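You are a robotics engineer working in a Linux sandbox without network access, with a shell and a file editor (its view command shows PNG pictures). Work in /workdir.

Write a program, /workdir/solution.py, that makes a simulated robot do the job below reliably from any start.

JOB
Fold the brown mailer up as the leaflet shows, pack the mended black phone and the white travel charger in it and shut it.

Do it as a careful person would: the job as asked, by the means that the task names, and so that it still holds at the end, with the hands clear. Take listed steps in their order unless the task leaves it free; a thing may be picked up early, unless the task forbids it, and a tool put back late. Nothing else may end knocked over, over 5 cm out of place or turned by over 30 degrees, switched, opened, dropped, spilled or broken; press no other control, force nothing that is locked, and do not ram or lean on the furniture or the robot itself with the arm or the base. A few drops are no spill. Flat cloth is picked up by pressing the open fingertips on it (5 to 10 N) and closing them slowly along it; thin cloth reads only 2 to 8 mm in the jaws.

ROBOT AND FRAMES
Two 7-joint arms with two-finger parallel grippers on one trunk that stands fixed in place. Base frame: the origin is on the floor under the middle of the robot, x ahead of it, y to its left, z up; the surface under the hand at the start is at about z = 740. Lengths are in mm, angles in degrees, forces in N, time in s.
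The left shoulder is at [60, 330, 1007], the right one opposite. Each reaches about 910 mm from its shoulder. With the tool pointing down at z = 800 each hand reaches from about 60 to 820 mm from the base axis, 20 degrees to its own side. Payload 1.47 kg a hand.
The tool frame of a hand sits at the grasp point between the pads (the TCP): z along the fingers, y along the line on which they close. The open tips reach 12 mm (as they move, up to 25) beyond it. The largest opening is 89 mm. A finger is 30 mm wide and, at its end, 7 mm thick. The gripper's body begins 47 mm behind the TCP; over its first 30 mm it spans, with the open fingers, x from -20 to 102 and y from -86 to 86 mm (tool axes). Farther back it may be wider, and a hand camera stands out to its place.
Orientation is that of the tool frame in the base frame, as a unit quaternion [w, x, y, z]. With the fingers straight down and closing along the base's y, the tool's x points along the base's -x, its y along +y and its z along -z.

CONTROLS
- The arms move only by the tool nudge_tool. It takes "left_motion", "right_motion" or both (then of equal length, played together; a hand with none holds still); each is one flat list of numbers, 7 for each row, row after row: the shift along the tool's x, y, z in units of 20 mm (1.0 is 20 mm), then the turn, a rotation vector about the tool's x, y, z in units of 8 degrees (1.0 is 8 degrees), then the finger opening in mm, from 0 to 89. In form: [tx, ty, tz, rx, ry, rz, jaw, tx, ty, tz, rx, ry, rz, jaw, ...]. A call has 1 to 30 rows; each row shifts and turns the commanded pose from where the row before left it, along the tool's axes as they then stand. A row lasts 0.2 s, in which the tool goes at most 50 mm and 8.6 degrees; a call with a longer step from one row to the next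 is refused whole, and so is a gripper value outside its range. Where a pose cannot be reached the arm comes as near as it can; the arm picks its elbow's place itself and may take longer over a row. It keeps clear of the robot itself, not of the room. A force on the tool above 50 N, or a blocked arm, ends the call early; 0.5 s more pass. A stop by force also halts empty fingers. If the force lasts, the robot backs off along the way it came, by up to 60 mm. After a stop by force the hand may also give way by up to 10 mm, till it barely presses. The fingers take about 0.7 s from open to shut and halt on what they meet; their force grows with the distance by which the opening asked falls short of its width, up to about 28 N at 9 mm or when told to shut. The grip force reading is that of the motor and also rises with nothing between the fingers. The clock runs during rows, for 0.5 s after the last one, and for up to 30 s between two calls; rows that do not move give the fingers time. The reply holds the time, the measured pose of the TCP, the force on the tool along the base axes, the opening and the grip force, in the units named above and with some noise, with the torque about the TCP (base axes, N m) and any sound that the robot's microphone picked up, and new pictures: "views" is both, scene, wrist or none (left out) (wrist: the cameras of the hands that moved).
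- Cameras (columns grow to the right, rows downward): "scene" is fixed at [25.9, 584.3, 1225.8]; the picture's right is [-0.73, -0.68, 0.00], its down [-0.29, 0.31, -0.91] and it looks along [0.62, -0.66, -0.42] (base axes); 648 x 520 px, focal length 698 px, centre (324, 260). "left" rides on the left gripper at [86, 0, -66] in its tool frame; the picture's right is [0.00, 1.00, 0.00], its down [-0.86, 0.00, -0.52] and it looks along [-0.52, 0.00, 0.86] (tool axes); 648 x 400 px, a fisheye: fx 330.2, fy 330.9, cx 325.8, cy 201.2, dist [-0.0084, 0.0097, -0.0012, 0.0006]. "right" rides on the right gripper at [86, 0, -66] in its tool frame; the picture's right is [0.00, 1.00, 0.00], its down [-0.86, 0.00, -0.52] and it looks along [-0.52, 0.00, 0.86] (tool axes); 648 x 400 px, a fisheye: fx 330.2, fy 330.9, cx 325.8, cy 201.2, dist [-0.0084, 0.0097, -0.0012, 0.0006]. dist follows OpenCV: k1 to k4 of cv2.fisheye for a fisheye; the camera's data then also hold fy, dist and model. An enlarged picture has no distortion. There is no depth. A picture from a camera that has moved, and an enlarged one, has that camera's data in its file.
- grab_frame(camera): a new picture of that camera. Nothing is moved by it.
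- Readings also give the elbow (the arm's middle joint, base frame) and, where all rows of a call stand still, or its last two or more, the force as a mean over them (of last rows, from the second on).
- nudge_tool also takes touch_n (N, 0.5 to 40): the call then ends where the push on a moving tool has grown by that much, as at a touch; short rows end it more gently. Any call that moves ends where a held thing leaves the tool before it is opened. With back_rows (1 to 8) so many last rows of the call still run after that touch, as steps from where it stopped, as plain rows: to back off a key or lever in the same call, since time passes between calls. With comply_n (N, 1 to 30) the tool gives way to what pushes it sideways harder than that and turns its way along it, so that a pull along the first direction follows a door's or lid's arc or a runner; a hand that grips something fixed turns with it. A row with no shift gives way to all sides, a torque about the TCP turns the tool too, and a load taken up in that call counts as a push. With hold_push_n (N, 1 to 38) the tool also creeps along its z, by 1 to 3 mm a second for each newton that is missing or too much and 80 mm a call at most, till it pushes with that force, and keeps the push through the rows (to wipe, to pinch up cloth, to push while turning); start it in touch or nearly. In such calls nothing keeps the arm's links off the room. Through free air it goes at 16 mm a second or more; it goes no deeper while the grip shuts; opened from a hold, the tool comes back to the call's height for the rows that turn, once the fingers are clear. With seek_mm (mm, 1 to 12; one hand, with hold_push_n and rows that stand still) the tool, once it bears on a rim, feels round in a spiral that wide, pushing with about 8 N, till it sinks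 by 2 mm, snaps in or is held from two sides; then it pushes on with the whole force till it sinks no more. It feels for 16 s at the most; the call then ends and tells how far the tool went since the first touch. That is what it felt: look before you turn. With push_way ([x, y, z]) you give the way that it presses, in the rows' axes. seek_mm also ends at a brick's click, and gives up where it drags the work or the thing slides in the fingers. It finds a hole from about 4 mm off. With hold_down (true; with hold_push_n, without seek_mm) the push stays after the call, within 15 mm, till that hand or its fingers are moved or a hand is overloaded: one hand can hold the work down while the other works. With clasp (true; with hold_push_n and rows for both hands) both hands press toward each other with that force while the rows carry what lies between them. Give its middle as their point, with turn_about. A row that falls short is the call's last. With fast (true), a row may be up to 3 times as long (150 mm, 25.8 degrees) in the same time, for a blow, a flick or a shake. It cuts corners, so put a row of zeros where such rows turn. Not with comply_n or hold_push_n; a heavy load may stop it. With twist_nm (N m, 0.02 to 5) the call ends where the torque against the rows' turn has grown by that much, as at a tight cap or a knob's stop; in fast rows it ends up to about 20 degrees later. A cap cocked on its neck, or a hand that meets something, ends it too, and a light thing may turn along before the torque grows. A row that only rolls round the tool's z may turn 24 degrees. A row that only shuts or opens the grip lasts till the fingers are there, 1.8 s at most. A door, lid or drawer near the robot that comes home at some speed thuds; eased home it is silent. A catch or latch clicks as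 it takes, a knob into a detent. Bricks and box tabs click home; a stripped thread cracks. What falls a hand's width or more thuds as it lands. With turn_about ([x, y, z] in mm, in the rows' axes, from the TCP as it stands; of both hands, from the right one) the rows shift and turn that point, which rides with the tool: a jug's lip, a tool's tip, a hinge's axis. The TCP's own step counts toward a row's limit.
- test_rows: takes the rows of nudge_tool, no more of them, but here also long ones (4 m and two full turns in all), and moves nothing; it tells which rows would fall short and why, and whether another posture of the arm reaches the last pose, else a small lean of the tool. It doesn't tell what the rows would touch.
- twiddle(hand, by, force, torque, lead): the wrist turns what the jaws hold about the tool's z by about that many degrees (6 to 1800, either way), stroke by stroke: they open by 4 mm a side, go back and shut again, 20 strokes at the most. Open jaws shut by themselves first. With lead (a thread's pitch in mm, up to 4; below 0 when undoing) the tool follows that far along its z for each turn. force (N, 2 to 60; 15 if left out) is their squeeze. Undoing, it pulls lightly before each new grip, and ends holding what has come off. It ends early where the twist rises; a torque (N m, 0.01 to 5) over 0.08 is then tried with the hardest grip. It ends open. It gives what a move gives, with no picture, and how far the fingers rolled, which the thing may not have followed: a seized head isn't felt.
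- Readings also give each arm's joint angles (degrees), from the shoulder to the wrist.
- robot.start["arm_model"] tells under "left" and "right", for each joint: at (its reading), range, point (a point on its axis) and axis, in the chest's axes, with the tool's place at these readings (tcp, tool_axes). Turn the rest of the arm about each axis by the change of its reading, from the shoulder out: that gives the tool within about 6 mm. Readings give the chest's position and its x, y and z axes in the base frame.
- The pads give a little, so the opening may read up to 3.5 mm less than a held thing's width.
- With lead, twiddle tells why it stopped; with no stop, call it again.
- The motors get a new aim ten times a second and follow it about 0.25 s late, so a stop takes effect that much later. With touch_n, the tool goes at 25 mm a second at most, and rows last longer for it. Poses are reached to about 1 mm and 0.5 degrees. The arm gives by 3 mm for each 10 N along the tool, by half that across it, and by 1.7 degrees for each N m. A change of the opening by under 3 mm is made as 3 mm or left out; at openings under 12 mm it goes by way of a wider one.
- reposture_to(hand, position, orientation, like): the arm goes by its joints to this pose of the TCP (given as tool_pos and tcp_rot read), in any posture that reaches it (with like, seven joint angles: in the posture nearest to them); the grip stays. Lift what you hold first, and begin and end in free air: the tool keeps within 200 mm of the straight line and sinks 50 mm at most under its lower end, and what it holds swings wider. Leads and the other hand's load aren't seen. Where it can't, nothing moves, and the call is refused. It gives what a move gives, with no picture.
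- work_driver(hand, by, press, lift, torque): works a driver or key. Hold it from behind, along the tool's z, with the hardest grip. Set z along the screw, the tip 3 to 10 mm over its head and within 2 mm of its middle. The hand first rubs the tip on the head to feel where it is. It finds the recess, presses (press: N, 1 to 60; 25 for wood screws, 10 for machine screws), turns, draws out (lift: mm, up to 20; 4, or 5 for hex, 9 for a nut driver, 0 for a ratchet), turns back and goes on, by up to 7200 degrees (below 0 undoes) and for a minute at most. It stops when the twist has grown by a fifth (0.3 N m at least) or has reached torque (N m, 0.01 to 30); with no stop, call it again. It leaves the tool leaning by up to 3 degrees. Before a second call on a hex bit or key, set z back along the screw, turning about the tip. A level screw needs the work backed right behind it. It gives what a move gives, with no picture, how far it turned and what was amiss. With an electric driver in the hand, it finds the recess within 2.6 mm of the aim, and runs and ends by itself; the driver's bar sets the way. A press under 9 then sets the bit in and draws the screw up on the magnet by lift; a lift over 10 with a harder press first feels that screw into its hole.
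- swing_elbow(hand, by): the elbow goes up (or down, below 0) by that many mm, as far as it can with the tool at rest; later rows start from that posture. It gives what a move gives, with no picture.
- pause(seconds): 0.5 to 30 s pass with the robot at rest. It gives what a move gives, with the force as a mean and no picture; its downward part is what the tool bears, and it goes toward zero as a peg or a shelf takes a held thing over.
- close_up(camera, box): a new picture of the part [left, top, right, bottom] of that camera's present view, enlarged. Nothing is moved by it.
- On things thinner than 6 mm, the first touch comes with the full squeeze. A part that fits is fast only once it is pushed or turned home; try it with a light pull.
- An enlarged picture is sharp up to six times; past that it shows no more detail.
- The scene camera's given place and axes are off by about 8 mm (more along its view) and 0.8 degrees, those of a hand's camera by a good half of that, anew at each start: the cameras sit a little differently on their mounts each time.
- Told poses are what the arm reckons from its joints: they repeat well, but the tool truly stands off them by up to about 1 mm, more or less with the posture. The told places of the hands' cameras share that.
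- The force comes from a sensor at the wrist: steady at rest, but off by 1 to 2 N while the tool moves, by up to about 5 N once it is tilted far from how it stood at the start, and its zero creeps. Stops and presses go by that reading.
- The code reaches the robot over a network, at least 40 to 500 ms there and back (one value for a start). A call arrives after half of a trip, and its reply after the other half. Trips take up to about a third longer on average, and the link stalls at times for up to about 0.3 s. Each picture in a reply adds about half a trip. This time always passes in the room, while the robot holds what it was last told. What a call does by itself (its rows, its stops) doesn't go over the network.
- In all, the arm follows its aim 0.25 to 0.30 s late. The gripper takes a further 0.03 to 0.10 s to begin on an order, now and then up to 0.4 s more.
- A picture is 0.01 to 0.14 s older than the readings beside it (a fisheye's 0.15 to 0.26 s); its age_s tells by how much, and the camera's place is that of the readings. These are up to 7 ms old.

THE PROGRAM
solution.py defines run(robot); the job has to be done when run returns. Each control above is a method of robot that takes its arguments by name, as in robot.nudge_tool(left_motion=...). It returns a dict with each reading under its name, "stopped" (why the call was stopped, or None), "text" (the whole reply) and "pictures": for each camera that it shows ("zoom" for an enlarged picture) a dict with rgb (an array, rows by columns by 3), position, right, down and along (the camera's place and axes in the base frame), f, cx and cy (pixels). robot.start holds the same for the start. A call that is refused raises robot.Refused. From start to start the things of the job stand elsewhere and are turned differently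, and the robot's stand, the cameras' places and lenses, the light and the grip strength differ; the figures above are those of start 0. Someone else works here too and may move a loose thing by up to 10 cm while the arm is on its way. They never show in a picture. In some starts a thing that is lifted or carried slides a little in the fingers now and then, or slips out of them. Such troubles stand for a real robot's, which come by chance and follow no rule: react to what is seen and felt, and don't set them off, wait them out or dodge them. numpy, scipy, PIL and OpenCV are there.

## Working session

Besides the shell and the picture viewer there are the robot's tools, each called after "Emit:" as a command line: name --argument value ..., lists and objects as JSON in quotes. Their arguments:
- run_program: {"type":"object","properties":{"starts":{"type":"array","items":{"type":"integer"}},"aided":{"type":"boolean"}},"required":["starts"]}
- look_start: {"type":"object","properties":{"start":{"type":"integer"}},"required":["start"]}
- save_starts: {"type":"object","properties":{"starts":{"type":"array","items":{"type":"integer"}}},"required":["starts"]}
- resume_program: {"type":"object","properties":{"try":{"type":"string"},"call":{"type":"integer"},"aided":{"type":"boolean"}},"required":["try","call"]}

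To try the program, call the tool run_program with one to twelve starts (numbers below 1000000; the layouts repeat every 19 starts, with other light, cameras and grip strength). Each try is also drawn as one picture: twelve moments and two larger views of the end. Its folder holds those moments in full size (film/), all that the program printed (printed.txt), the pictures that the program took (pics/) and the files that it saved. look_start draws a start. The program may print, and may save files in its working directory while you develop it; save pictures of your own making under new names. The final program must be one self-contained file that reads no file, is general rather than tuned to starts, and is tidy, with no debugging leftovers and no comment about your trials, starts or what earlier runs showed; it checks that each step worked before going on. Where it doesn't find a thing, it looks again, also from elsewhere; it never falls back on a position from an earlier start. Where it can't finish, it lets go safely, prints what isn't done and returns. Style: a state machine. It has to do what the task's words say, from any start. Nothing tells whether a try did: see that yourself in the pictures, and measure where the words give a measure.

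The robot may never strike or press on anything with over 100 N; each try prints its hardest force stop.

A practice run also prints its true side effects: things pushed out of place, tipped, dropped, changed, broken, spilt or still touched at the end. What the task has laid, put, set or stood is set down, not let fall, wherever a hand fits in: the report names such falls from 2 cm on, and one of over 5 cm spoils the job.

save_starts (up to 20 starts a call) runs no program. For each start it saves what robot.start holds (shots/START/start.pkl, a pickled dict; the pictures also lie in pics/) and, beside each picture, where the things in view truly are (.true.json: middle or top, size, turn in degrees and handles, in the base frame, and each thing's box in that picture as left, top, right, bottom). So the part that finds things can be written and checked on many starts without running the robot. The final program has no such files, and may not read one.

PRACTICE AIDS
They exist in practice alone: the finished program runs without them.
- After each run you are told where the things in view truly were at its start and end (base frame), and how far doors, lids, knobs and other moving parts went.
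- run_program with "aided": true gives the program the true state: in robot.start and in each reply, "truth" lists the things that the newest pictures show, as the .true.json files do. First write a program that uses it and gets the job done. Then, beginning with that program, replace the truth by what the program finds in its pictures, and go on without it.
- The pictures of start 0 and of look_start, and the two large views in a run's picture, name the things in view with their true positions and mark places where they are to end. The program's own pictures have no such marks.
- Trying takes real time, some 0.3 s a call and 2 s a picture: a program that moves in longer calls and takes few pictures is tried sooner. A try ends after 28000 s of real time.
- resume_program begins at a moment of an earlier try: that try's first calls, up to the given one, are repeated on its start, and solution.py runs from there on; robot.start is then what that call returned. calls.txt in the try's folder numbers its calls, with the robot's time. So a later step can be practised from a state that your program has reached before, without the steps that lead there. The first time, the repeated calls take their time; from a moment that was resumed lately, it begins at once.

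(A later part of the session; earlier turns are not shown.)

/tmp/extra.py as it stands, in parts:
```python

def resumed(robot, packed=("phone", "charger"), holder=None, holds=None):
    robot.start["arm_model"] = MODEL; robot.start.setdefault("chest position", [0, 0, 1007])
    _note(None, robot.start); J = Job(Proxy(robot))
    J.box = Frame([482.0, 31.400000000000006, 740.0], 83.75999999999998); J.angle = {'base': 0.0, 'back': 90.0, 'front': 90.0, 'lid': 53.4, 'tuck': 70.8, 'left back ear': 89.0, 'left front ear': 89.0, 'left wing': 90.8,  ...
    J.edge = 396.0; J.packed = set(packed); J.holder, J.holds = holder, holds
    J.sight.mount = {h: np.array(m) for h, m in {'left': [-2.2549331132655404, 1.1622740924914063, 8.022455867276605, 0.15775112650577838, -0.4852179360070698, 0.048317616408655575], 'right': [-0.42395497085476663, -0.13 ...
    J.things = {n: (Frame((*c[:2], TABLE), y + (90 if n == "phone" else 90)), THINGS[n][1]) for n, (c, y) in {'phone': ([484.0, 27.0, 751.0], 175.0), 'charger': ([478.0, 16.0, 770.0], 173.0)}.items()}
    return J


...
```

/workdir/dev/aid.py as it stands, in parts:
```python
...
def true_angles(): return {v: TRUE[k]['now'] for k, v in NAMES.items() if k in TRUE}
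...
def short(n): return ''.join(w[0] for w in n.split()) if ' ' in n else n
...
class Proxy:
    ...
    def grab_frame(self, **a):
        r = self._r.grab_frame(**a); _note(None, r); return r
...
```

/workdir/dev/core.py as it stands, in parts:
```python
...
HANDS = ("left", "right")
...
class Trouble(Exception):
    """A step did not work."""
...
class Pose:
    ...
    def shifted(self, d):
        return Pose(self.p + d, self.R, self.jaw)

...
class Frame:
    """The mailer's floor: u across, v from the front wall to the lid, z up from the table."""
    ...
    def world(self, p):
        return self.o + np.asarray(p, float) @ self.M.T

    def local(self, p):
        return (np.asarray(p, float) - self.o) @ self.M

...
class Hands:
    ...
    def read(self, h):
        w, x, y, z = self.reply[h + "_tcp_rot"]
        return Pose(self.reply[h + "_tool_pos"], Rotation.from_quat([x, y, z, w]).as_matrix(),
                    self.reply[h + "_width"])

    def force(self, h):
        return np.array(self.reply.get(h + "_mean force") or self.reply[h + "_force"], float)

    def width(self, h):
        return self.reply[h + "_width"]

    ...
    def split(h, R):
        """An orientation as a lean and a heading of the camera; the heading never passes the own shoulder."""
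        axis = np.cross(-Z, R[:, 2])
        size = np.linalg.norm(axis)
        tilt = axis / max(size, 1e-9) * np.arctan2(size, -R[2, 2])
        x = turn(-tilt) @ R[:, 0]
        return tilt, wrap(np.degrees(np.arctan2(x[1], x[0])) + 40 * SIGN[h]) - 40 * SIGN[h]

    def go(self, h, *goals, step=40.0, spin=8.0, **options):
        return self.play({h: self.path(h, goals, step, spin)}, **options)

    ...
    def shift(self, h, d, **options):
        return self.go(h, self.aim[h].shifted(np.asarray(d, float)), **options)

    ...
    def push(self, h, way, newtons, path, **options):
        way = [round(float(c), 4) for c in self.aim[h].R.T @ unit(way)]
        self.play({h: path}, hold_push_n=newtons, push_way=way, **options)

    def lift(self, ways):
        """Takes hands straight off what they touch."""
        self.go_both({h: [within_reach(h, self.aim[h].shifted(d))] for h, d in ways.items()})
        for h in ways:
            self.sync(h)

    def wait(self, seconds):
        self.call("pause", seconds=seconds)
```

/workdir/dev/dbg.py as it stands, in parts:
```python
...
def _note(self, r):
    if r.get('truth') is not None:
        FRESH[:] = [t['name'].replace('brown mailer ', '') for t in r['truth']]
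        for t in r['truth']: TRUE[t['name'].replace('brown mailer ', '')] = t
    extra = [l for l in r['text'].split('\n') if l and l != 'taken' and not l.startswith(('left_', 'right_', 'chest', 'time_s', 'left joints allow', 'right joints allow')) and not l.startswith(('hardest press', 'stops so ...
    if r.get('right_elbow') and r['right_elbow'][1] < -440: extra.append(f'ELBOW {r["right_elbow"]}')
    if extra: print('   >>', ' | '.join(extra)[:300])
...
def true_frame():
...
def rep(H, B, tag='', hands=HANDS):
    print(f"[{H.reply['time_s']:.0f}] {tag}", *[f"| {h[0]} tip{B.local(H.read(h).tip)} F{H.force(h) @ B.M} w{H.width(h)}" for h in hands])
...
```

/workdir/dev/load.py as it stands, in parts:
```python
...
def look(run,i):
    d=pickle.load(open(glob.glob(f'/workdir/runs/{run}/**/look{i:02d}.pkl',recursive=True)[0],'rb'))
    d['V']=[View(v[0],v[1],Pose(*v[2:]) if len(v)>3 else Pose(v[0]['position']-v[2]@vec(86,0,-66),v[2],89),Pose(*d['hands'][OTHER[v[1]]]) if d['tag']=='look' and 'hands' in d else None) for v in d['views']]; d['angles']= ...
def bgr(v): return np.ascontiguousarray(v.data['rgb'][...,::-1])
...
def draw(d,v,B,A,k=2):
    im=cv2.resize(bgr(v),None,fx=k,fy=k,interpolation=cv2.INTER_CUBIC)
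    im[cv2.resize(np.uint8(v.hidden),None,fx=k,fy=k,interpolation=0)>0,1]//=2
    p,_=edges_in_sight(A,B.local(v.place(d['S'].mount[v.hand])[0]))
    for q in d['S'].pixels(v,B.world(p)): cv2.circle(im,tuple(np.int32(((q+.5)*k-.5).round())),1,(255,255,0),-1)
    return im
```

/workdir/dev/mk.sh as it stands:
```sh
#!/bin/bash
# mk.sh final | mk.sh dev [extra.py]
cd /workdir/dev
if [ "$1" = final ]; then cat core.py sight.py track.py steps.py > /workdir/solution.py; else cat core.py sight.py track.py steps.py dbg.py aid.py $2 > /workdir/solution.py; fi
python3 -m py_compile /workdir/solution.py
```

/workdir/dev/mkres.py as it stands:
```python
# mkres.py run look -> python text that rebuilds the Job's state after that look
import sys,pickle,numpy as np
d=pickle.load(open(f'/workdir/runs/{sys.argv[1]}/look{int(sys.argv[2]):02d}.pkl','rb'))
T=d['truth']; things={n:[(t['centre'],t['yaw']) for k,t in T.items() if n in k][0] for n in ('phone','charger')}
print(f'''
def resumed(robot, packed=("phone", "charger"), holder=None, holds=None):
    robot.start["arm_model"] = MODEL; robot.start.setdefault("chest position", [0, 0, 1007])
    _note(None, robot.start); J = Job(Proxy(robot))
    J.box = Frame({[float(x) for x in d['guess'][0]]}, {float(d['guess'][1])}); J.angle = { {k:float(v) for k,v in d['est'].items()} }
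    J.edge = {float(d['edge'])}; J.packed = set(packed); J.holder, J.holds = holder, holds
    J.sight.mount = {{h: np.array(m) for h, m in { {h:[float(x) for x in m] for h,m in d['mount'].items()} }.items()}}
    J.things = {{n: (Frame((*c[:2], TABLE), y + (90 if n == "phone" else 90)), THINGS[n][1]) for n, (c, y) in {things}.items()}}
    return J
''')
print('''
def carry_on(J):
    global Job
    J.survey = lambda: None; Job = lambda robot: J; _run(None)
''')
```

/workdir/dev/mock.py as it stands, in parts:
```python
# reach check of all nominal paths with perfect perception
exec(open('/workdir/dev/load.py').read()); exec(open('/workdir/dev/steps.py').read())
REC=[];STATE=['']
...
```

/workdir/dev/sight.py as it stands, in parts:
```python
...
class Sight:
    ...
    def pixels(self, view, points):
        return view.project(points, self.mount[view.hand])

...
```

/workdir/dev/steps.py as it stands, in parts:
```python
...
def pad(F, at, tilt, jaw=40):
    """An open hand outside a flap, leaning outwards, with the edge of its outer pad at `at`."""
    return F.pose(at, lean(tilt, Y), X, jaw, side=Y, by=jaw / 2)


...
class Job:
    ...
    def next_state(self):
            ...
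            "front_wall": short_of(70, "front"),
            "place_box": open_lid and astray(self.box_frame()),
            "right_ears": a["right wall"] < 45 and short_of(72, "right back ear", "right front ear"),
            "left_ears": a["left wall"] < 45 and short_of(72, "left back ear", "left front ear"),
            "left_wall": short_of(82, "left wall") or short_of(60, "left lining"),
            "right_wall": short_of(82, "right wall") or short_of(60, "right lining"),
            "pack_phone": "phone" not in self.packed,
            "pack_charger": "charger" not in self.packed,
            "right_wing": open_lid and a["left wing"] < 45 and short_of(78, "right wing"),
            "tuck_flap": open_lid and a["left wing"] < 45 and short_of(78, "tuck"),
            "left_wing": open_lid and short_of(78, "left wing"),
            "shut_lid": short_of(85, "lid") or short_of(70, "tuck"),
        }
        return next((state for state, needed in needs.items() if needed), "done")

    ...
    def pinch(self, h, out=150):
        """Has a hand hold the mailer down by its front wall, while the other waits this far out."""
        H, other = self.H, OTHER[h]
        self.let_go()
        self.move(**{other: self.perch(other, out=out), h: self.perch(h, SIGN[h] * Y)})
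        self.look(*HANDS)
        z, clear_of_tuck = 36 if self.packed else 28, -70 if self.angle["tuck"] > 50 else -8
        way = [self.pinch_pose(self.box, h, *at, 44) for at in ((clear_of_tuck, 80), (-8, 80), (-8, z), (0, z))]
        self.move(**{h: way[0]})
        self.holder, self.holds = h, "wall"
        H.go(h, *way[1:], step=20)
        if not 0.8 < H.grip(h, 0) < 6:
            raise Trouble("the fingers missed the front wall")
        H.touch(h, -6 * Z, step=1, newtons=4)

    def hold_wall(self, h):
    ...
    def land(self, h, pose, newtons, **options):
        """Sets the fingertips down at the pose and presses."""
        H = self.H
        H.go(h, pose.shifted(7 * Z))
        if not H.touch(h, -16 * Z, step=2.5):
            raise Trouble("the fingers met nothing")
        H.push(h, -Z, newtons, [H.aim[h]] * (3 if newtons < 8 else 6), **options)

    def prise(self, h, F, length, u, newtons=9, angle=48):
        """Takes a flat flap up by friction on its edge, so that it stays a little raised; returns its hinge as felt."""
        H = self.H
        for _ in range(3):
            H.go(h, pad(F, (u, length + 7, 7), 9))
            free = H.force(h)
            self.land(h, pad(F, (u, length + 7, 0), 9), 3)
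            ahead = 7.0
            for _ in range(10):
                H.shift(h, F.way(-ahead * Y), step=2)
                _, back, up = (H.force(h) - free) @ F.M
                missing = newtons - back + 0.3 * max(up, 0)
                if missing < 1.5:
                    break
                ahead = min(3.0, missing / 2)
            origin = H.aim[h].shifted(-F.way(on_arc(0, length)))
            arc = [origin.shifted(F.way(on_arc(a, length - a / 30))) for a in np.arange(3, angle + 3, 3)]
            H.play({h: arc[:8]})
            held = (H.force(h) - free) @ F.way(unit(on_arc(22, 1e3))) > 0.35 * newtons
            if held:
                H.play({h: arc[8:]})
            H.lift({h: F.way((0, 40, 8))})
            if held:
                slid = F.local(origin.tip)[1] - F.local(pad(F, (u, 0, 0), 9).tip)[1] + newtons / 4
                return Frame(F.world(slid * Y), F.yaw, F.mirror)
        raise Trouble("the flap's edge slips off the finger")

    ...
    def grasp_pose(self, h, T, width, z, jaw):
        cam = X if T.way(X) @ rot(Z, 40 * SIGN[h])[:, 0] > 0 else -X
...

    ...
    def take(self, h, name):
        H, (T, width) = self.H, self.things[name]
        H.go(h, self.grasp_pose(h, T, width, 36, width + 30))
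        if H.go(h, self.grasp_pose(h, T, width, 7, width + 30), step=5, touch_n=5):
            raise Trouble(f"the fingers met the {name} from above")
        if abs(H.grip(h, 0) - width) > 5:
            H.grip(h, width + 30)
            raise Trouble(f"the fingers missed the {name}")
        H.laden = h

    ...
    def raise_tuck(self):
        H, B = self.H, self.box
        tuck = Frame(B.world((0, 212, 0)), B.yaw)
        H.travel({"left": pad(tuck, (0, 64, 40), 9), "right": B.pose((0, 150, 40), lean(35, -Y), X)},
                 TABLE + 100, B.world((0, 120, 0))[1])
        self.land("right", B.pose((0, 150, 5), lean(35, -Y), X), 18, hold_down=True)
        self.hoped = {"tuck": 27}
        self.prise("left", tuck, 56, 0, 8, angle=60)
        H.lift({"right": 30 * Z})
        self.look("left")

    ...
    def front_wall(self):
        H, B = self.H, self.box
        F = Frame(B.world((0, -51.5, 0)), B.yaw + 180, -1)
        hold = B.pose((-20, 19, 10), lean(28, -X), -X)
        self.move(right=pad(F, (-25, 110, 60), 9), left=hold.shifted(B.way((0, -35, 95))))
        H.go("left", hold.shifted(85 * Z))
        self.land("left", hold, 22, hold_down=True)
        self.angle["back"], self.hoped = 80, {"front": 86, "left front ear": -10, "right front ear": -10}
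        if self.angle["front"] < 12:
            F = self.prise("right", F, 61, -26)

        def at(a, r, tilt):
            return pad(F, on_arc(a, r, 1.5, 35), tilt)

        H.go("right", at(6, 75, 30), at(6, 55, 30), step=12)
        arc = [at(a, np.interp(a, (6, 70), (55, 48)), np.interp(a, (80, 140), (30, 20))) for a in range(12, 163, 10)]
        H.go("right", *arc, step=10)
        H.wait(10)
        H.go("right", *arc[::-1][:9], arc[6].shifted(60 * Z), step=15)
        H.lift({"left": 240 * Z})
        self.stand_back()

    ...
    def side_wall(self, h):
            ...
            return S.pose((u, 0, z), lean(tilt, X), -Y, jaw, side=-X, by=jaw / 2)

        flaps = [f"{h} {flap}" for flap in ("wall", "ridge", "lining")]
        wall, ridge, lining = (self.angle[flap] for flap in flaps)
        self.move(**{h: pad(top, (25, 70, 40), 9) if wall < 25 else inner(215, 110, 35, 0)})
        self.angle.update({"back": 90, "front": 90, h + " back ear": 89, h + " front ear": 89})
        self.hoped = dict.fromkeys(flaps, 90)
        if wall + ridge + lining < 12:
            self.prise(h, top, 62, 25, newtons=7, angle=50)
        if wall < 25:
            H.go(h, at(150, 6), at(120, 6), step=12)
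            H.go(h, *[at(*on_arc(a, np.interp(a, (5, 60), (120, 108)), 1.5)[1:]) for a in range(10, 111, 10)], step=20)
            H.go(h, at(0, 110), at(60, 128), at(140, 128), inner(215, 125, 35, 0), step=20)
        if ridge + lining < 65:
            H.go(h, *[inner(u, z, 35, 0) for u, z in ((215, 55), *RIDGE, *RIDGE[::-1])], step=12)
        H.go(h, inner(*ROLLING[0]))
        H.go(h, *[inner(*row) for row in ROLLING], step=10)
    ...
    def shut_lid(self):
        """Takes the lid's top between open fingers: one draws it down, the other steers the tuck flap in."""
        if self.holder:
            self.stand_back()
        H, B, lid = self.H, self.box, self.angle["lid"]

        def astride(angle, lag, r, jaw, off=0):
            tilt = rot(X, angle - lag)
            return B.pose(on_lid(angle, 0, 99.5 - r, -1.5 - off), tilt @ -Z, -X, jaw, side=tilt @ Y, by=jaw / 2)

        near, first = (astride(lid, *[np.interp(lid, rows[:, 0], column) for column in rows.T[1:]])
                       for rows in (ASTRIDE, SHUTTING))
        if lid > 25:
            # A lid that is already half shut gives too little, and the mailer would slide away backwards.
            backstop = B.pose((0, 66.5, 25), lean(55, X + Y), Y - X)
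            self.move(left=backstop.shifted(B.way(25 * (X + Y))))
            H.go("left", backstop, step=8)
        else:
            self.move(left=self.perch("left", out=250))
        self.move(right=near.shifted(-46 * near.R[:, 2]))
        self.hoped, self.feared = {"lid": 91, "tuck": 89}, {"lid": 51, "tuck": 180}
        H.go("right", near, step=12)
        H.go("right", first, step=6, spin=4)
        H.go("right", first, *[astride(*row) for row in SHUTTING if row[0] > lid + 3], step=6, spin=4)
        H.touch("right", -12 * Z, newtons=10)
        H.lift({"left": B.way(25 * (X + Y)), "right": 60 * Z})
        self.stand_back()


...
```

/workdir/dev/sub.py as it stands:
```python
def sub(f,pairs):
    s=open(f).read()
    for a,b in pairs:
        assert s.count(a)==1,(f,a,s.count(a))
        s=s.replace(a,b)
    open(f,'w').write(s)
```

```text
truly, parts that move: brown mailer right inner wall turns from 90 (shut) to 0 (open) degrees: -0 at the start, -0 to 109.4 on the way, 89.2 at the end; brown mailer right wall top turns from 90 (shut) to 0 (open) degrees: -0 at the start, -0.9 to 98.1 on the way, 90.1 at the end; brown mailer right front ear turns from 90 (shut) to 0 (open) degrees: -0 at the start, -40.9 to 151.5 on the way, 89.4 at the end; brown mailer right outer wall turns from 90 (shut) to 0 (open) degrees: -0 at the start, -0 to 90.4 on the way, 89.5 at the end; brown mailer left inner wall turns from 90 (shut) to 0 (open) degrees: -0 at the start, -0 to 110 on the way, 87.9 at the end; brown mailer left wall top turns from 90 (shut) to 0 (open) degrees: -0 at the start, -0 to 99.1 on the way, 91.5 at the end; brown mailer left back ear turns from 90 (shut) to 0 (open) degrees: 0 at the start, -50.6 to 150.9 on the way, 89.4 at the end; brown mailer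 left outer wall turns from 90 (shut) to 0 (open) degrees: -0 at the start, -0 to 90.4 on the way, 89.5 at the end
   >> ELBOW [81.2, -465.0, 1271.0]
   >> ELBOW [79.0, -464.9, 1270.9]
   >> ELBOW [80.1, -465.2, 1271.1]
   edge 348 [462.7 -74.5] 296 [array([ 588., -315.]), array([573., 267.])]
0 survey: 
23 clear_area: L2q19
50 clear_area: L4q19
75 turn_blank: L5q18
109 raise_tuck: slid-5.3 | L6q17 ERR3,1,0.5 tuck=36(28)
139 back_wall: L7q12 back=90 lid=-12 lbe=-28 rbe=-26 tuck=36(22)
186 front_wall: slid-8.1 | L8q16 front=88 lfe=-20 rfe=-22 tuck=36(22)
268 place_box: L9q18 tuck=36(22) | L10q16
303 right_ears: L11q16 rbe=87 rfe=87
353 left_ears: L12q16 tuck=36(22) | L13q16 | L14q14 lbe=88 lfe=87
   >> heard: click
423 left_wall: slid-6.0 | L15q9 lw=90
   >> heard: click
480 right_wall: L16q11 tuck=36(22) | L17q15 lid=-22(-10) | slid-4.9 | L18q14 rw=90
558 pack_phone: L19q11 tuck=36(22) | L21q12 ERR1,-3,0.4 tuck=36(22) | L22q11 lid=-23(-12) tuck=36(22)
607 pack_charger: L24q13 lid=-24(-12) tuck=36(22) | L25q11 lid=-23(-12) tuck=36(22)
643 right_wing: L26q14 lid=-22(-11) tuck=36(22) | L27q14 rw=76(99) tuck=36(22)
675 right_wing: L28q14 rw=76(102) tuck=36(22)
699 right_wing: L29q14 rw=76(102) tuck=36(22)
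723 right_wing: L30q14 rw=75(102) tuck=36(22)
746 right_wing: L31q14 rw=75(102) tuck=36(22)
Not done: right wing, and the steps after it.

start 74: the program ran to its end; ended at 755 s after 367 calls; force stops 0; side effects: none; picture: runs/060_start74/film.png
truly, at the start (base frame, mm): brown mailer middle [567.0, 75.0, 741.0], turned -144.0 degrees; mended black phone middle [704.0, -238.0, 748.0], turned 140.0 degrees; brown mailer inside top [569.0, 72.0, 743.0], turned -144.0 degrees; white travel charger middle [652.0, 436.0, 751.0], turned 131.0 degrees; brown mailer right inner wall middle [416.0, -34.0, 741.0], turned to -0.0 degrees (shut 90.0, open 0.0); brown mailer right wall top middle [443.0, -15.0, 741.0], turned to -0.0 degrees (shut 90.0, open 0.0); brown mailer right outer wall middle [470.0, 5.0, 741.0], turned to -0.0 degrees (shut 90.0, open 0.0); brown mailer right back ear middle [527.0, -53.0, 741.0], turned to 0.0 degrees (shut 90.0, open 0.0); brown mailer right front ear middle [432.0, 77.0, 741.0], turned to -0.0 degrees (shut 90.0, open 0.0); brown mailer right lid wing middle [582.0, -115.0, 741.0], turned to 0.0 degrees (shut 90.0, open 0.0); brown mailer back wall middle [615.0, 9.0, 741.0], turned to -0.0 degrees (shut 90.0, open 0.0)
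truly, at the end (base frame, mm): brown mailer left wall top middle [475.0, -51.0, 803.0], turned to 88.9 degrees (shut 90.0, open 0.0); brown mailer right wall top middle [474.0, 120.0, 803.0], turned to 85.9 degrees (shut 90.0, open 0.0); brown mailer left lid wing middle [474.0, -42.0, 778.0], turned to 90.9 degrees (shut 90.0, open 0.0); brown mailer right lid wing middle [473.0, 112.0, 778.0], turned to 89.4 degrees (shut 90.0, open 0.0); brown mailer left outer wall middle [475.0, -54.0, 772.0], turned to 89.5 degrees (shut 90.0, open 0.0); brown mailer right outer wall middle [474.0, 123.0, 772.0], turned to 89.6 degrees (shut 90.0, open 0.0); brown mailer left inner wall middle [475.0, -47.0, 773.0], turned to 90.4 degrees (shut 90.0, open 0.0); brown mailer right inner wall middle [474.0, 116.0, 773.0], turned to 93.4 degrees (shut 90.0, open 0.0); brown mailer lid middle [474.0, 34.0, 800.0], turned to 91.0 degrees (shut 90.0, open 0.0); brown mailer front wall middle [526.0, 34.0, 772.0], turned to 89.2 degrees (shut 90.0, open 0.0); brown mailer tuck flap middle [523.0, 34.0, 771.0], turned to 88.6 degrees (shut 90.0, open 0.0); brown mailer back wall middle [424.0, 34.0, 772.0], turned to 91.2 degrees (shut 90.0, open 0.0)
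truly, parts that move: brown mailer right inner wall turns from 90 (shut) to 0 (open) degrees: -0 at the start, -0.1 to 108.5 on the way, 93.4 at the end; brown mailer right wall top turns from 90 (shut) to 0 (open) degrees: -0 at the start, -0.1 to 93.1 on the way, 85.9 at the end; brown mailer right outer wall turns from 90 (shut) to 0 (open) degrees: -0 at the start, -0 to 90.4 on the way, 89.6 at the end; brown mailer right back ear turns from 90 (shut) to 0 (open) degrees: 0 at the start, -50.9 to 151.5 on the way, 89.5 at the end; brown mailer right front ear turns from 90 (shut) to 0 (open) degrees: -0 at the start, -23.5 to 150.4 on the way, 89.4 at the end; brown mailer right lid wing turns from 90 (shut) to 0 (open) degrees: 0 at the start, -0.2 to 156.7 on the way, 89.4 at the end; brown mailer back wall turns from 90 (shut) to 0 (open) degrees: -0 at the start, -0 to 152.7 on the way, 91.2 at the end; brown mailer front wall turns from 90 (shut) to 0 (open) degrees: 0 at the start, 0 to 144.8 on the way, 89.2 at the end
   edge 396 [566.6  75.3] 216 [array([ 702., -237.]), array([657., 438.])]
0 survey: 
18 drag_blank: L1q-5/23 moved[-48.  12.]
37 drag_blank: L2q7 ERR-6,-1,-0.4 moved[-20.  10.] rbe=14(0) rfe=-11(0)
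54 turn_blank: L3q21 moved[-8. -1.]
92 raise_tuck: slid-4.8 | L4q21 tuck=28
121 back_wall: L5q13 back=90 lid=-13 lbe=-28 rbe=-29
166 front_wall: slid-8.9 | L6q12 moved[4. 8.] front=85 lfe=-11 rfe=-10
232 place_box: L7q14 | L8q17
267 right_ears: L9q13 rbe=88 rfe=89
312 left_ears: L10q13 | L11q18 | L12q17 lbe=88 lfe=86
   >> heard: click
386 left_wall: slid-8.3 | L13q14 lw=90
   >> heard: click
442 right_wall: L14q10 | L15q10 | slid-7.6 | L16q9 rw=90
522 pack_phone: L17q11 | L19q15 | L20q10
573 pack_charger: L22q12 | L23q12
609 right_wing: L24q11 | L25q11 rw=91
640 tuck_flap: L26q9 tuck=91(87)
665 left_wing: L27q8 | L28q13 | L29q12 lw=90
709 shut_lid: L30q7 | L31q8 lid=92 tuck=108(89)
The mailer is folded, packed and shut.
```

```bash
cd /workdir/dev; cat > /tmp/v2.py <<'EOF'
exec(open('/workdir/dev/load.py').read())
ims=[]
for a in sys.argv[1:]:
    run,i=a.split(':')[:2]; d=look(run,int(i))
    print(a,d['step'],{k:(round(v),round(d['est'][k])) for k,v in d['angles'].items() if k in('back','front','lid','tuck','left wing','right wing')},len(d['V']))
    for v in d['V']:
        if 'dist' in v.data:
            B=Frame(*d['guess']); im=draw(d,v,B,d['est'],3) if len(a.split(':'))>2 else cv2.resize(bgr(v),None,fx=3,fy=3,interpolation=cv2.INTER_CUBIC)
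            c=np.int32(d['S'].pixels(v,B.world((0,10,70)))*3); x,y=np.clip(c-(320,280),0,(1944-640,1200-560))
            ims.append(cv2.putText(im[y:y+560,x:x+640].copy(),a+v.hand[0],(5,20),0,.6,(0,0,255),2))
if len(ims)%2: ims.append(ims[0]*0)
cv2.imwrite('/tmp/m.png',np.vstack([np.hstack(ims[k:k+2]) for k in range(0,len(ims),2)]))
EOF
python3 /tmp/v2.py 060_start52:35 060_start47:34
```

```text
060_start52:35 shut_lid {'back': (91, 90), 'front': (89, 90), 'lid': (72, 74), 'tuck': (103, 180), 'left wing': (90, 91), 'right wing': (96, 95)} 2
060_start47:34 shut_lid {'back': (91, 90), 'front': (89, 90), 'lid': (62, 63), 'tuck': (106, 107), 'left wing': (89, 91), 'right wing': (92, 91)} 2
```

View /tmp/m.png

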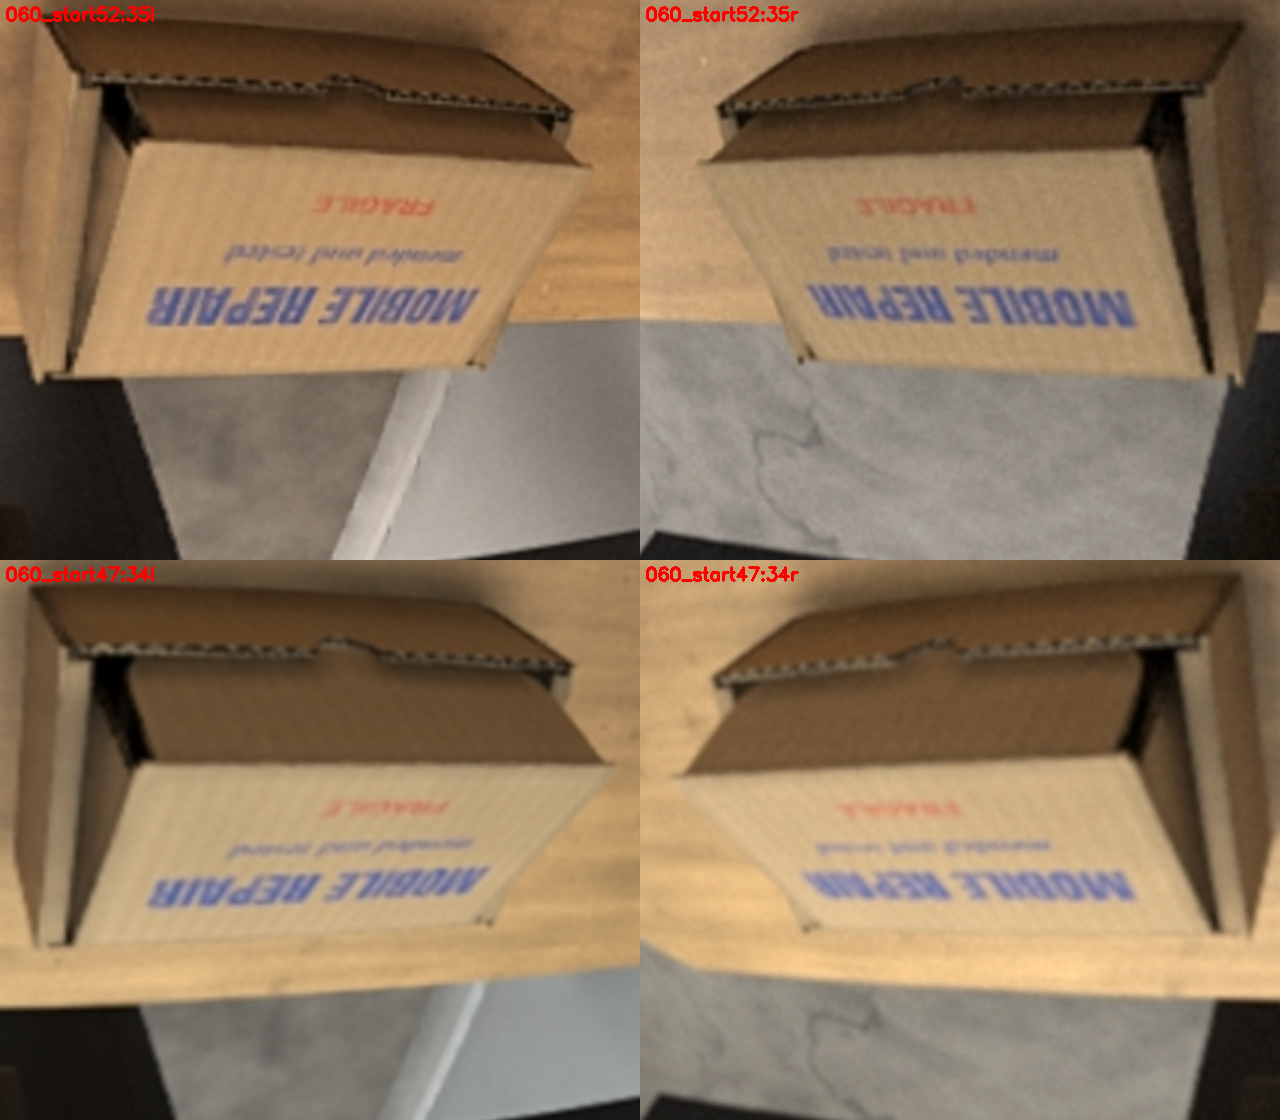

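```bash
cd /workdir/runs; for s in 38 40 43 44 45 47 50 51 52 53 74; do python3 - $s <<'EOF'
import sys
L=[l.split() for l in open(f'060_start{sys.argv[1]}/calls.txt') if l[0].isdigit()]
n=60 if sys.argv[1] in('52',) else 42 if sys.argv[1]=='47' else 20
print(sys.argv[1],L[-n][0],' '.join(f"{b[3][0]}{float(b[1])-float(a[1]):.1f}" for a,b in zip(L[-n-1:],L[-n:])))
EOF
done; grep -n "" 060_start45/calls.txt | awk '$2>200 && $2<232' | tr '\n' ';'
```

```text
38 356 n2.3 r2.4 n1.7 g0.2 g0.3 n3.5 n1.1 r3.0 n2.0 n1.5 n1.3 n7.3 n2.4 n1.9 n1.1 n2.1 r2.7 n1.8 g0.2 g0.2
40 384 n3.0 r3.2 n1.2 g0.1 g0.2 n3.3 n1.0 r2.9 n2.0 n1.4 n1.2 n7.2 n2.0 n1.8 n1.2 n2.0 r2.7 n1.8 g0.1 g0.2
43 351 n2.3 r2.5 n1.8 g0.2 g0.2 n3.5 n1.0 r3.1 n2.1 n1.5 n1.3 n6.6 n2.3 n2.1 n1.2 n2.3 r2.8 n1.6 g0.2 g0.2
44 362 n2.2 r2.3 n1.2 g0.1 g0.2 n3.0 n1.0 r2.8 n2.0 n1.5 n1.2 n6.6 n2.2 n2.2 n1.0 n2.0 r2.6 n1.8 g0.1 g0.1
45 460 n2.3 r2.5 n1.3 g0.1 g0.3 n4.0 n1.1 r3.0 n2.1 n1.5 n1.3 n6.7 n2.5 n1.9 n1.1 n2.9 r2.8 n1.7 g0.2 g0.2
47 419 n1.3 g0.1 n3.2 n2.1 n2.3 r2.4 n1.3 g0.1 g0.2 n3.5 n1.1 r3.0 n1.8 n1.5 n1.3 n6.7 n2.5 n2.0 n1.1 n2.1 r2.7 n1.8 g0.2 g0.1 n5.4 r4.4 n2.6 n2.5 n1.1 r2.6 n2.3 n1.4 n1.9 n3.9 n2.1 n1.1 n2.7 r4.2 r2.8 n1.2 g0.2 g0.2
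50 356 n2.3 r2.4 n1.2 g0.1 g0.2 n3.2 n1.1 r2.9 n2.1 n1.4 n1.3 n6.8 n2.7 n2.2 n1.2 n2.1 r2.6 n1.8 g0.1 g0.2
51 382 n2.3 r2.4 n1.2 g0.1 g0.1 n3.1 n1.0 r3.0 n1.9 n1.5 n1.2 n6.7 n2.2 n1.9 n1.2 n2.0 r2.7 n1.6 g0.1 g0.2
52 369 n2.2 g0.4 n3.5 n2.3 n3.2 r3.5 n1.6 g0.4 g0.5 n3.5 n1.3 r3.2 n2.9 n2.5 n1.5 n6.9 n2.5 n2.3 n1.3 n2.5 r2.9 n2.1 g0.3 g0.6 n5.5 r4.7 n3.1 n1.9 n1.3 r2.8 n2.7 n1.7 n1.4 n2.5 n2.3 n2.0 n3.6 r4.6 r3.0 n1.5 g0.4 g0.5 n5.6 r4.7 n3.0 n1.9 n1.3 r2.9 n3.3 n1.7 n1.3 n3.0 n2.3 n1.3 n2.7 r4.5 r3.0 n1.5 g0.4 g0.5
53 358 n3.3 r3.4 n1.4 g0.3 g0.4 n3.4 n1.3 r3.1 n2.2 n1.7 n1.4 n6.9 n2.4 n2.3 n1.4 n2.3 r2.8 n2.0 g0.3 g0.4
74 348 n2.4 r2.4 n1.3 g0.1 g0.2 n3.3 n1.0 r3.0 n2.6 n2.2 n1.2 n6.7 n2.2 n2.2 n1.0 n2.8 r2.9 n1.8 g0.1 g0.2
100:100 200.5 s nudge_tool;101:101 202.1 s reposture_to;102:102 204.1 s reposture_to;103:103 205.4 s nudge_tool;104:104 205.6 s grab_frame;105:105 205.8 s grab_frame;106:106 213.4 s nudge_tool;107:107 217.3 s reposture_to;108:108 219.8 s nudge_tool;109:109 220.8 s nudge_tool;110:110 222.1 s nudge_tool;111:111 223.8 s nudge_tool;112:112 225.7 s nudge_tool;113:113 226.8 s nudge_tool;114:114 227.8 s nudge_tool;115:115 229.4 s nudge_tool;116:116 230.7 s nudge_tool;
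```

```bash
cd /workdir/dev; python3 mkres.py 060_start52 34 | sed 's/def resumed/def resumed52/' > /tmp/res52.py; python3 mkres.py 060_start45 10 | sed 's/def resumed/def resumed45/' > /tmp/res45.py; cat > /tmp/x5.py <<'EOF'
def watch(J, names, cam='scene'):
    call = J.H.call
    def traced(control, **a):
        call(control, **a)
        if control != 'nudge_tool' or not WATCH: return
        _note(None, J.robot.grab_frame(camera=cam)); T = true_angles(); B = J.box; H = J.H
        print(' '.join(f'{short(n)}={T.get(n, 0):.1f}' for n in names), 'box', B.local(true_frame().o)[:2], *[f"| {h[0]} {B.local(H.read(h).tip)} F{H.force(h) @ B.M} w{H.width(h)}" for h in WATCH])
    J.H.call = traced
WATCH = []
def run(robot):
    if robot.start['time_s'] > 500:
        J = resumed52(robot); watch(J, ['lid', 'tuck', 'left wing', 'right wing'])
        touch = J.H.touch
        def t(h, d, **k):
            WATCH.append('right'); J.H.shift(h, 0 * Z)
            r = touch(h, d, **k); print('touched', r)
            for i in range(6): J.H.shift(h, 2 * Z)
            WATCH.clear(); return r
        J.H.touch = t
        J.shut_lid()
    else:
        J = resumed45(robot, packed=()); watch(J, ['front', 'back', 'lid'])
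        prise = J.prise
        def p(*a, **k):
            WATCH.extend(HANDS); r = prise(*a, **k); WATCH.clear(); return r
        J.prise = p
        try: J.front_wall()
        except Trouble as t: print(t)
EOF
cat /tmp/res52.py /tmp/res45.py /tmp/x5.py > /tmp/extra.py; ./mk.sh dev /tmp/extra.py
```

```text
(no output)
```

Emit:
resume_program --try "060_start45" --call 105 --aided true

```text
start 45: the program ran to its end; ended at 272 s after 44 calls; force stops 0; side effects: none; picture: runs/061_start45/film.png
truly, at the start (base frame, mm): brown mailer middle [373.0, -146.0, 741.0], turned -100.0 degrees; mended black phone middle [484.0, -373.0, 748.0], turned 116.0 degrees; brown mailer inside top [376.0, -147.0, 743.0], turned -100.0 degrees; white travel charger middle [534.0, 273.0, 751.0], turned -101.0 degrees; brown mailer right back ear middle [433.0, -266.0, 741.0], turned to 0.0 degrees (shut 90.0, open 0.0); brown mailer right lid wing middle [515.0, -273.0, 741.0], turned to 0.0 degrees (shut 90.0, open 0.0); brown mailer right outer wall middle [351.0, -263.0, 741.0], turned to -0.0 degrees (shut 90.0, open 0.0); brown mailer right wall top middle [345.0, -296.0, 741.0], turned to -0.0 degrees (shut 90.0, open 0.0); brown mailer right inner wall middle [340.0, -329.0, 741.0], turned to -0.0 degrees (shut 90.0, open 0.0); brown mailer back wall middle [453.0, -161.0, 741.0], turned to -0.0 degrees (shut 90.0, open 0.0); brown mailer lid middle [532.0, -175.0, 741.0], turned to -0.0 degrees (shut 90.0, open 0.0); brown mailer tuck flap middle [608.0, -188.0, 741.0], turned to -0.0 degrees (shut 90.0, open 0.0); brown mailer right front ear middle [274.0, -237.0, 741.0], turned to -0.0 degrees (shut 90.0, open 0.0); brown mailer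 left inner wall middle [406.0, 37.0, 741.0], turned to -0.0 degrees (shut 90.0, open 0.0); brown mailer left wall top middle [400.0, 4.0, 741.0], turned to -0.0 degrees (shut 90.0, open 0.0); brown mailer left outer wall middle [394.0, -29.0, 741.0], turned to -0.0 degrees (shut 90.0, open 0.0)
truly, at the end (base frame, mm): brown mailer middle [427.0, -52.0, 741.0], turned 4.0 degrees; mended black phone middle [482.0, -398.0, 748.0], turned 116.0 degrees; brown mailer inside top [426.0, -48.0, 743.0], turned 4.0 degrees; white travel charger middle [610.0, 355.0, 751.0], turned -100.0 degrees; brown mailer tuck flap middle [420.0, 55.0, 919.0], turned to 21.5 degrees (shut 90.0, open 0.0); brown mailer right lid wing middle [521.0, 39.0, 847.0], turned to 0.1 degrees (shut 90.0, open 0.0); brown mailer lid middle [421.0, 33.0, 847.0], turned to -13.1 degrees (shut 90.0, open 0.0); brown mailer left lid wing middle [322.0, 27.0, 847.0], turned to 0.1 degrees (shut 90.0, open 0.0); brown mailer right back ear middle [526.0, 23.0, 768.0], turned to -30.9 degrees (shut 90.0, open 0.0); brown mailer back wall middle [423.0, 6.0, 772.0], turned to 78.3 degrees (shut 90.0, open 0.0); brown mailer front wall middle [430.0, -107.0, 771.0], turned to 83.3 degrees (shut 90.0, open 0.0); brown mailer right front ear middle [537.0, -100.0, 770.0], turned to -1.0 degrees (shut 90.0, open 0.0); brown mailer right outer wall middle [545.0, -44.0, 742.0], turned to 0.7 degrees (shut 90.0, open 0.0); brown mailer left back ear middle [319.0, 11.0, 768.0], turned to -32.3 degrees (shut 90.0, open 0.0); brown mailer left front ear middle [323.0, -114.0, 770.0], turned to -0.9 degrees (shut 90.0, open 0.0); brown mailer right wall top middle [579.0, -42.0, 742.0], turned to -0.2 degrees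 (shut 90.0, open 0.0)
truly, parts that move: brown mailer right back ear turns from 90 (shut) to 0 (open) degrees: 0 at the start, -62.5 to 0.1 on the way, -30.9 at the end; brown mailer right lid wing turns from 90 (shut) to 0 (open) degrees: 0 at the start, 0 to 0.1 on the way, 0.1 at the end; brown mailer right outer wall turns from 90 (shut) to 0 (open) degrees: -0 at the start, -0 to 0.8 on the way, 0.7 at the end; brown mailer right wall top turns from 90 (shut) to 0 (open) degrees: -0 at the start, -0.2 to -0 on the way, -0.2 at the end; brown mailer right inner wall turns from 90 (shut) to 0 (open) degrees: -0 at the start, -0 to -0 on the way, 0 at the end; brown mailer back wall turns from 90 (shut) to 0 (open) degrees: -0 at the start, -0 to 156.2 on the way, 78.3 at the end; brown mailer lid turns from 90 (shut) to 0 (open) degrees: -0 at the start, -29.6 to 10.6 on the way, -13.1 at the end; brown mailer tuck flap turns from 90 (shut) to 0 (open) degrees: -0 at the start, -0 to 61.1 on the way, 21.5 at the end
front=0.3 back=79.3 lid=-13.1 box [-0.1  5.2] | l [-18.8  17.4   9.2] F[-4.1  7.2 21.2] w0.0 | r [-27.  -98.7  10.6] F[0.2 0.1 0.7] w39.9
front=0.3 back=79.3 lid=-13.1 box [-0.1  5.2] | l [-18.7  17.3   9.2] F[-4.8  7.9 21.6] w0.0 | r [-27.2 -99.   10.6] F[0.1 0.  0.4] w39.9
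front=0.3 back=79.3 lid=-13.1 box [-0.1  5. ] | l [-18.7  17.2   9.2] F[-4.6  7.6 21.4] w0.0 | r [-27.  -98.6   3.4] F[ 0.  -0.1  0.4] w39.9
front=0.3 back=79.3 lid=-13.1 box [0.1 5. ] | l [-18.6  17.1   9.2] F[-4.3  7.4 21.2] w0.0 | r [-26.7 -98.4   3.3] F[-1.5 -0.5  3.6] w39.9
front=0.3 back=79.3 lid=-13.1 box [0.3 4.8] | l [-18.5  17.    9.2] F[-3.9  7.2 20.8] w0.0 | r [-27.1 -92.9   3.1] F[-0.9 -2.2  4.5] w40.3
front=0.3 back=79.3 lid=-13.1 box [0.3 4.8] | l [-18.5  17.    9.2] F[-4.   7.2 21.2] w0.0 | r [-26.6 -89.6   3.2] F[-0.2 -1.9  3.3] w40.3
front=0.2 back=79.3 lid=-13.1 box [0.3 4.8] | l [-18.3  16.6   9.4] F[-4.1  6.8 21.1] w0.0 | r [-26.7 -87.5   3.2] F[-0.2 -3.1  3.6] w40.3
front=0.2 back=79.3 lid=-13.1 box [0.3 4.8] | l [-18.2  16.6   9.4] F[-4.  7. 21.] w0.0 | r [-26.4 -86.6   3.2] F[ 0.2 -8.1  4.5] w41.6
front=0.2 back=79.3 lid=-13.1 box [0.5 4.8] | l [-18.2  16.6   9.4] F[-4.1  7.2 20.9] w0.0 | r [-26.4 -86.5   3.1] F[-0.2 -8.6  5. ] w41.6
front=0.2 back=79.3 lid=-13.1 box [0.5 4.8] | l [-18.2  16.6   9.4] F[-3.8  7.2 20.9] w0.0 | r [-26.3 -86.3   3.2] F[ -0.  -10.1   5.3] w41.9
front=21.6 back=79.3 lid=-13.1 box [0.5 4.8] | l [-18.1  16.6   9.4] F[-3.7  7.1 20.8] w0.0 | r [-27. -81.  26.] F[  2.  -11.7   0.7] w42.2
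front=48.2 back=79.3 lid=-13.1 box [0.5 4.8] | l [-18.1  16.7   9.4] F[-3.7  7.1 20.7] w0.0 | r [-26.2 -65.3  48.6] F[ -0.2 -10.6   6.5] w42.2
front=19.9 back=79.3 lid=-13.1 box [0.5 4.8] | l [-18.   16.7   9.4] F[-3.9  7.4 21.3] w0.0 | r [-26.8 -99.6  54.8] F[0.1 0.1 0.3] w39.9
206 front_wall: slid-9.9 | L0q16 moved[ 2. 13.] front=83 lfe=-1 rfe=1
```

Emit:
resume_program --try "060_start52" --call 377 --aided true

```text
start 52: the program ran to its end; ended at 920 s after 30 calls; force stops 0; side effects: none; picture: runs/062_start52/film.png
truly, at the start (base frame, mm): brown mailer middle [595.0, 40.0, 741.0], turned -161.0 degrees; mended black phone middle [588.0, -314.0, 748.0], turned -120.0 degrees; brown mailer inside top [596.0, 36.0, 743.0], turned -161.0 degrees; white travel charger middle [631.0, 314.0, 751.0], turned -160.0 degrees; brown mailer front wall middle [568.0, 117.0, 741.0], turned to 0.0 degrees (shut 90.0, open 0.0); brown mailer right front ear middle [467.0, 81.0, 741.0], turned to -0.0 degrees (shut 90.0, open 0.0); brown mailer right back ear middle [520.0, -71.0, 741.0], turned to 0.0 degrees (shut 90.0, open 0.0); brown mailer left front ear middle [670.0, 151.0, 741.0], turned to -0.0 degrees (shut 90.0, open 0.0); brown mailer right inner wall middle [419.0, -21.0, 741.0], turned to -0.0 degrees (shut 90.0, open 0.0); brown mailer right wall top middle [450.0, -10.0, 741.0], turned to -0.0 degrees (shut 90.0, open 0.0); brown mailer right lid wing middle [554.0, -146.0, 741.0], turned to 0.0 degrees (shut 90.0, open 0.0); brown mailer right outer wall middle [482.0, 1.0, 741.0], turned to -0.0 degrees (shut 90.0, open 0.0); brown mailer back wall middle [622.0, -38.0, 741.0], turned to -0.0 degrees (shut 90.0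, open 0.0); brown mailer lid middle [648.0, -114.0, 741.0], turned to -0.0 degrees (shut 90.0, open 0.0); brown mailer left outer wall middle [707.0, 79.0, 741.0], turned to -0.0 degrees (shut 90.0, open 0.0); brown mailer left wall top middle [739.0, 90.0, 741.0], turned to -0.0 degrees (shut 90.0, open 0.0)
truly, at the end (base frame, mm): brown mailer right wall top middle [475.0, 116.0, 803.0], turned to 89.8 degrees (shut 90.0, open 0.0); brown mailer left wall top middle [473.0, -54.0, 803.0], turned to 88.4 degrees (shut 90.0, open 0.0); brown mailer right lid wing middle [474.0, 108.0, 779.0], turned to 90.5 degrees (shut 90.0, open 0.0); brown mailer left lid wing middle [472.0, -44.0, 779.0], turned to 95.6 degrees (shut 90.0, open 0.0); brown mailer right outer wall middle [475.0, 120.0, 772.0], turned to 89.5 degrees (shut 90.0, open 0.0); brown mailer left outer wall middle [473.0, -57.0, 772.0], turned to 89.5 degrees (shut 90.0, open 0.0); brown mailer right inner wall middle [475.0, 112.0, 773.0], turned to 89.5 degrees (shut 90.0, open 0.0); brown mailer left inner wall middle [473.0, -50.0, 773.0], turned to 91.0 degrees (shut 90.0, open 0.0); brown mailer lid middle [474.0, 31.0, 802.0], turned to 89.8 degrees (shut 90.0, open 0.0); brown mailer tuck flap middle [523.0, 30.0, 774.0], turned to 89.8 degrees (shut 90.0, open 0.0); brown mailer front wall middle [526.0, 30.0, 772.0], turned to 89.2 degrees (shut 90.0, open 0.0); brown mailer back wall middle [423.0, 32.0, 772.0], turned to 91.2 degrees (shut 90.0, open 0.0)
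truly, parts that move: brown mailer front wall turns from 90 (shut) to 0 (open) degrees: 0 at the start, 0 to 149.9 on the way, 89.2 at the end; brown mailer right front ear turns from 90 (shut) to 0 (open) degrees: -0 at the start, -40.4 to 154.3 on the way, 89.4 at the end; brown mailer right back ear turns from 90 (shut) to 0 (open) degrees: 0 at the start, -46.9 to 150.4 on the way, 89.5 at the end; brown mailer left front ear turns from 90 (shut) to 0 (open) degrees: -0 at the start, -40.4 to 152.1 on the way, 89.4 at the end; brown mailer right inner wall turns from 90 (shut) to 0 (open) degrees: -0 at the start, -0 to 107.3 on the way, 89.5 at the end; brown mailer right wall top turns from 90 (shut) to 0 (open) degrees: -0 at the start, -0 to 97.7 on the way, 89.8 at the end; brown mailer right lid wing turns from 90 (shut) to 0 (open) degrees: 0 at the start, -0.4 to 157.4 on the way, 90.5 at the end; brown mailer right outer wall turns from 90 (shut) to 0 (open) degrees: -0 at the start, -0 to 90.3 on the way, 89.5 at the end
lid=86.1 tuck=94.2 lw=90.5 rw=95.6 box [-0.1 -0.9] | r [  0.  -37.3  71. ] F[-1.4 -1.1  2.6] w42.5
lid=91.4 tuck=89.4 lw=90.5 rw=95.6 box [-0.1 -0.9] | r [ -0.  -36.8  65.4] F[-1.2 -2.2  2.4] w42.0
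touched True
lid=91.0 tuck=89.4 lw=90.5 rw=95.6 box [-0.1 -0.9] | r [ -0.4 -36.9  65.7] F[-1.3 -2.1  0.2] w42.0
lid=89.8 tuck=89.8 lw=90.5 rw=95.6 box [-0.1 -0.9] | r [  0.  -37.   68.6] F[-1.3 -1.8 -0.4] w42.0
lid=89.8 tuck=89.8 lw=90.5 rw=95.6 box [-0.1 -0.9] | r [  0.3 -37.3  70.6] F[-1.3 -1.9 -0.5] w42.0
lid=89.8 tuck=89.8 lw=90.5 rw=95.6 box [-0.1 -0.9] | r [  0.2 -37.1  72.6] F[-1.1 -1.8 -0.4] w42.0
lid=89.8 tuck=89.8 lw=90.5 rw=95.6 box [-0.1 -0.9] | r [ -0.2 -37.   74.7] F[-1.3 -1.8 -0.5] w42.0
lid=89.8 tuck=89.8 lw=90.5 rw=95.6 box [-0.1 -0.9] | r [  0.1 -37.1  76.8] F[-1.2 -1.8 -0.5] w42.0
874 shut_lid: L0q10 lid=92 tuck=180(90)
```

```bash
cd /workdir/dev; python3 - <<'EOF'
from sub import sub
sub('steps.py',[
('def prise(self, h, F, length, u, newtons=9, angle=48):','def prise(self, h, F, length, u, least, angle):'),
('''        H = self.H
        for _ in range(3):
            H.go(h, pad(F, (u, length + 7, 7), 9))''','''        H = self.H
        for newtons in (least, least + 1.5, least + 3):
            H.go(h, pad(F, (u, length + 7, 7), 9))'''),
('- F.local(pad(F, (u, 0, 0), 9).tip)[1] + newtons / 4','- F.local(pad(F, (u, 0, 0), 9).tip)[1] + 4 + newtons / 3'),
('self.prise("left", tuck, 56, 0, 8, angle=60)','self.prise("left", tuck, 56, 0, least=8, angle=60)'),
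('self.prise("right", F, 61, -26)','self.prise("right", F, 61, -26, least=11, angle=48)'),
('self.prise(h, top, 62, 25, newtons=7, angle=50)','self.prise(h, top, 62, 25, least=7, angle=50)'),
('''        H.go("right", *arc, step=10)
        H.wait(10)
        H.go("right", *arc[::-1][:9], arc[6].shifted(60 * Z), step=15)
''','''        H.go("right", *arc[:-3], step=10)
        H.go("right", *arc[-3:], step=4, touch_n=12)
        H.wait(10)
        H.go("right", *arc[-3:6:-1], arc[6].shifted(60 * Z), step=15)
'''),
('''            raise Trouble("the fingers missed the front wall")
''','''            raise Trouble("the fingers missed the front wall")
        self.angle["front"] = 90
'''),
('''        if H.go(h, self.grasp_pose(h, T, width, 7, width + 30), step=5, touch_n=5):
            raise Trouble(f"the fingers met the {name} from above")
''','''        grasp = self.grasp_pose(h, T, width, 7, width + 30)
        if H.go(h, grasp.shifted(-6 * Z), step=5, touch_n=5):
            raise Trouble(f"the fingers met the {name} from above")
        H.go(h, grasp)
'''),
('''        H.touch("right", -12 * Z, newtons=10)
''','''        H.touch("right", -12 * Z, newtons=10)
        H.push("right", -Z, 8, [H.aim["right"]] * 25)
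        H.shift("right", 8 * Z, step=0.7)
'''),
])
EOF
cat > /tmp/x5.py <<'EOF'
def run(robot):
    if robot.start['time_s'] > 500:
        J = resumed52(robot); J.shut_lid()
    else:
        J = resumed45(robot, packed=()); lift = J.H.lift; wait = J.H.wait
        J.H.lift = lambda w: (rep(J.H, J.box), lift(w))
        J.H.wait = lambda w: (rep(J.H, J.box, str(J.H.reply['stopped'])[:30]), wait(w))
        J.front_wall()
EOF
cat /tmp/res52.py /tmp/res45.py /tmp/x5.py > /tmp/extra.py; ./mk.sh dev /tmp/extra.py; python3 /tmp/v2.py 060_start54:6:d 060_start54:26:d 060_start54:28:d
```

```text
060_start54:6:d raise_tuck {'back': (0, 0), 'front': (0, 1), 'lid': (0, -2), 'tuck': (28, 36), 'left wing': (0, 0), 'right wing': (0, 0)} 1
060_start54:26:d right_wing {'back': (89, 90), 'front': (90, 90), 'lid': (-11, -22), 'tuck': (22, 36), 'left wing': (-1, 0), 'right wing': (1, 0)} 1
060_start54:28:d right_wing {'back': (90, 90), 'front': (90, 90), 'lid': (-12, -21), 'tuck': (22, 36), 'left wing': (0, 0), 'right wing': (102, 76)} 1
```

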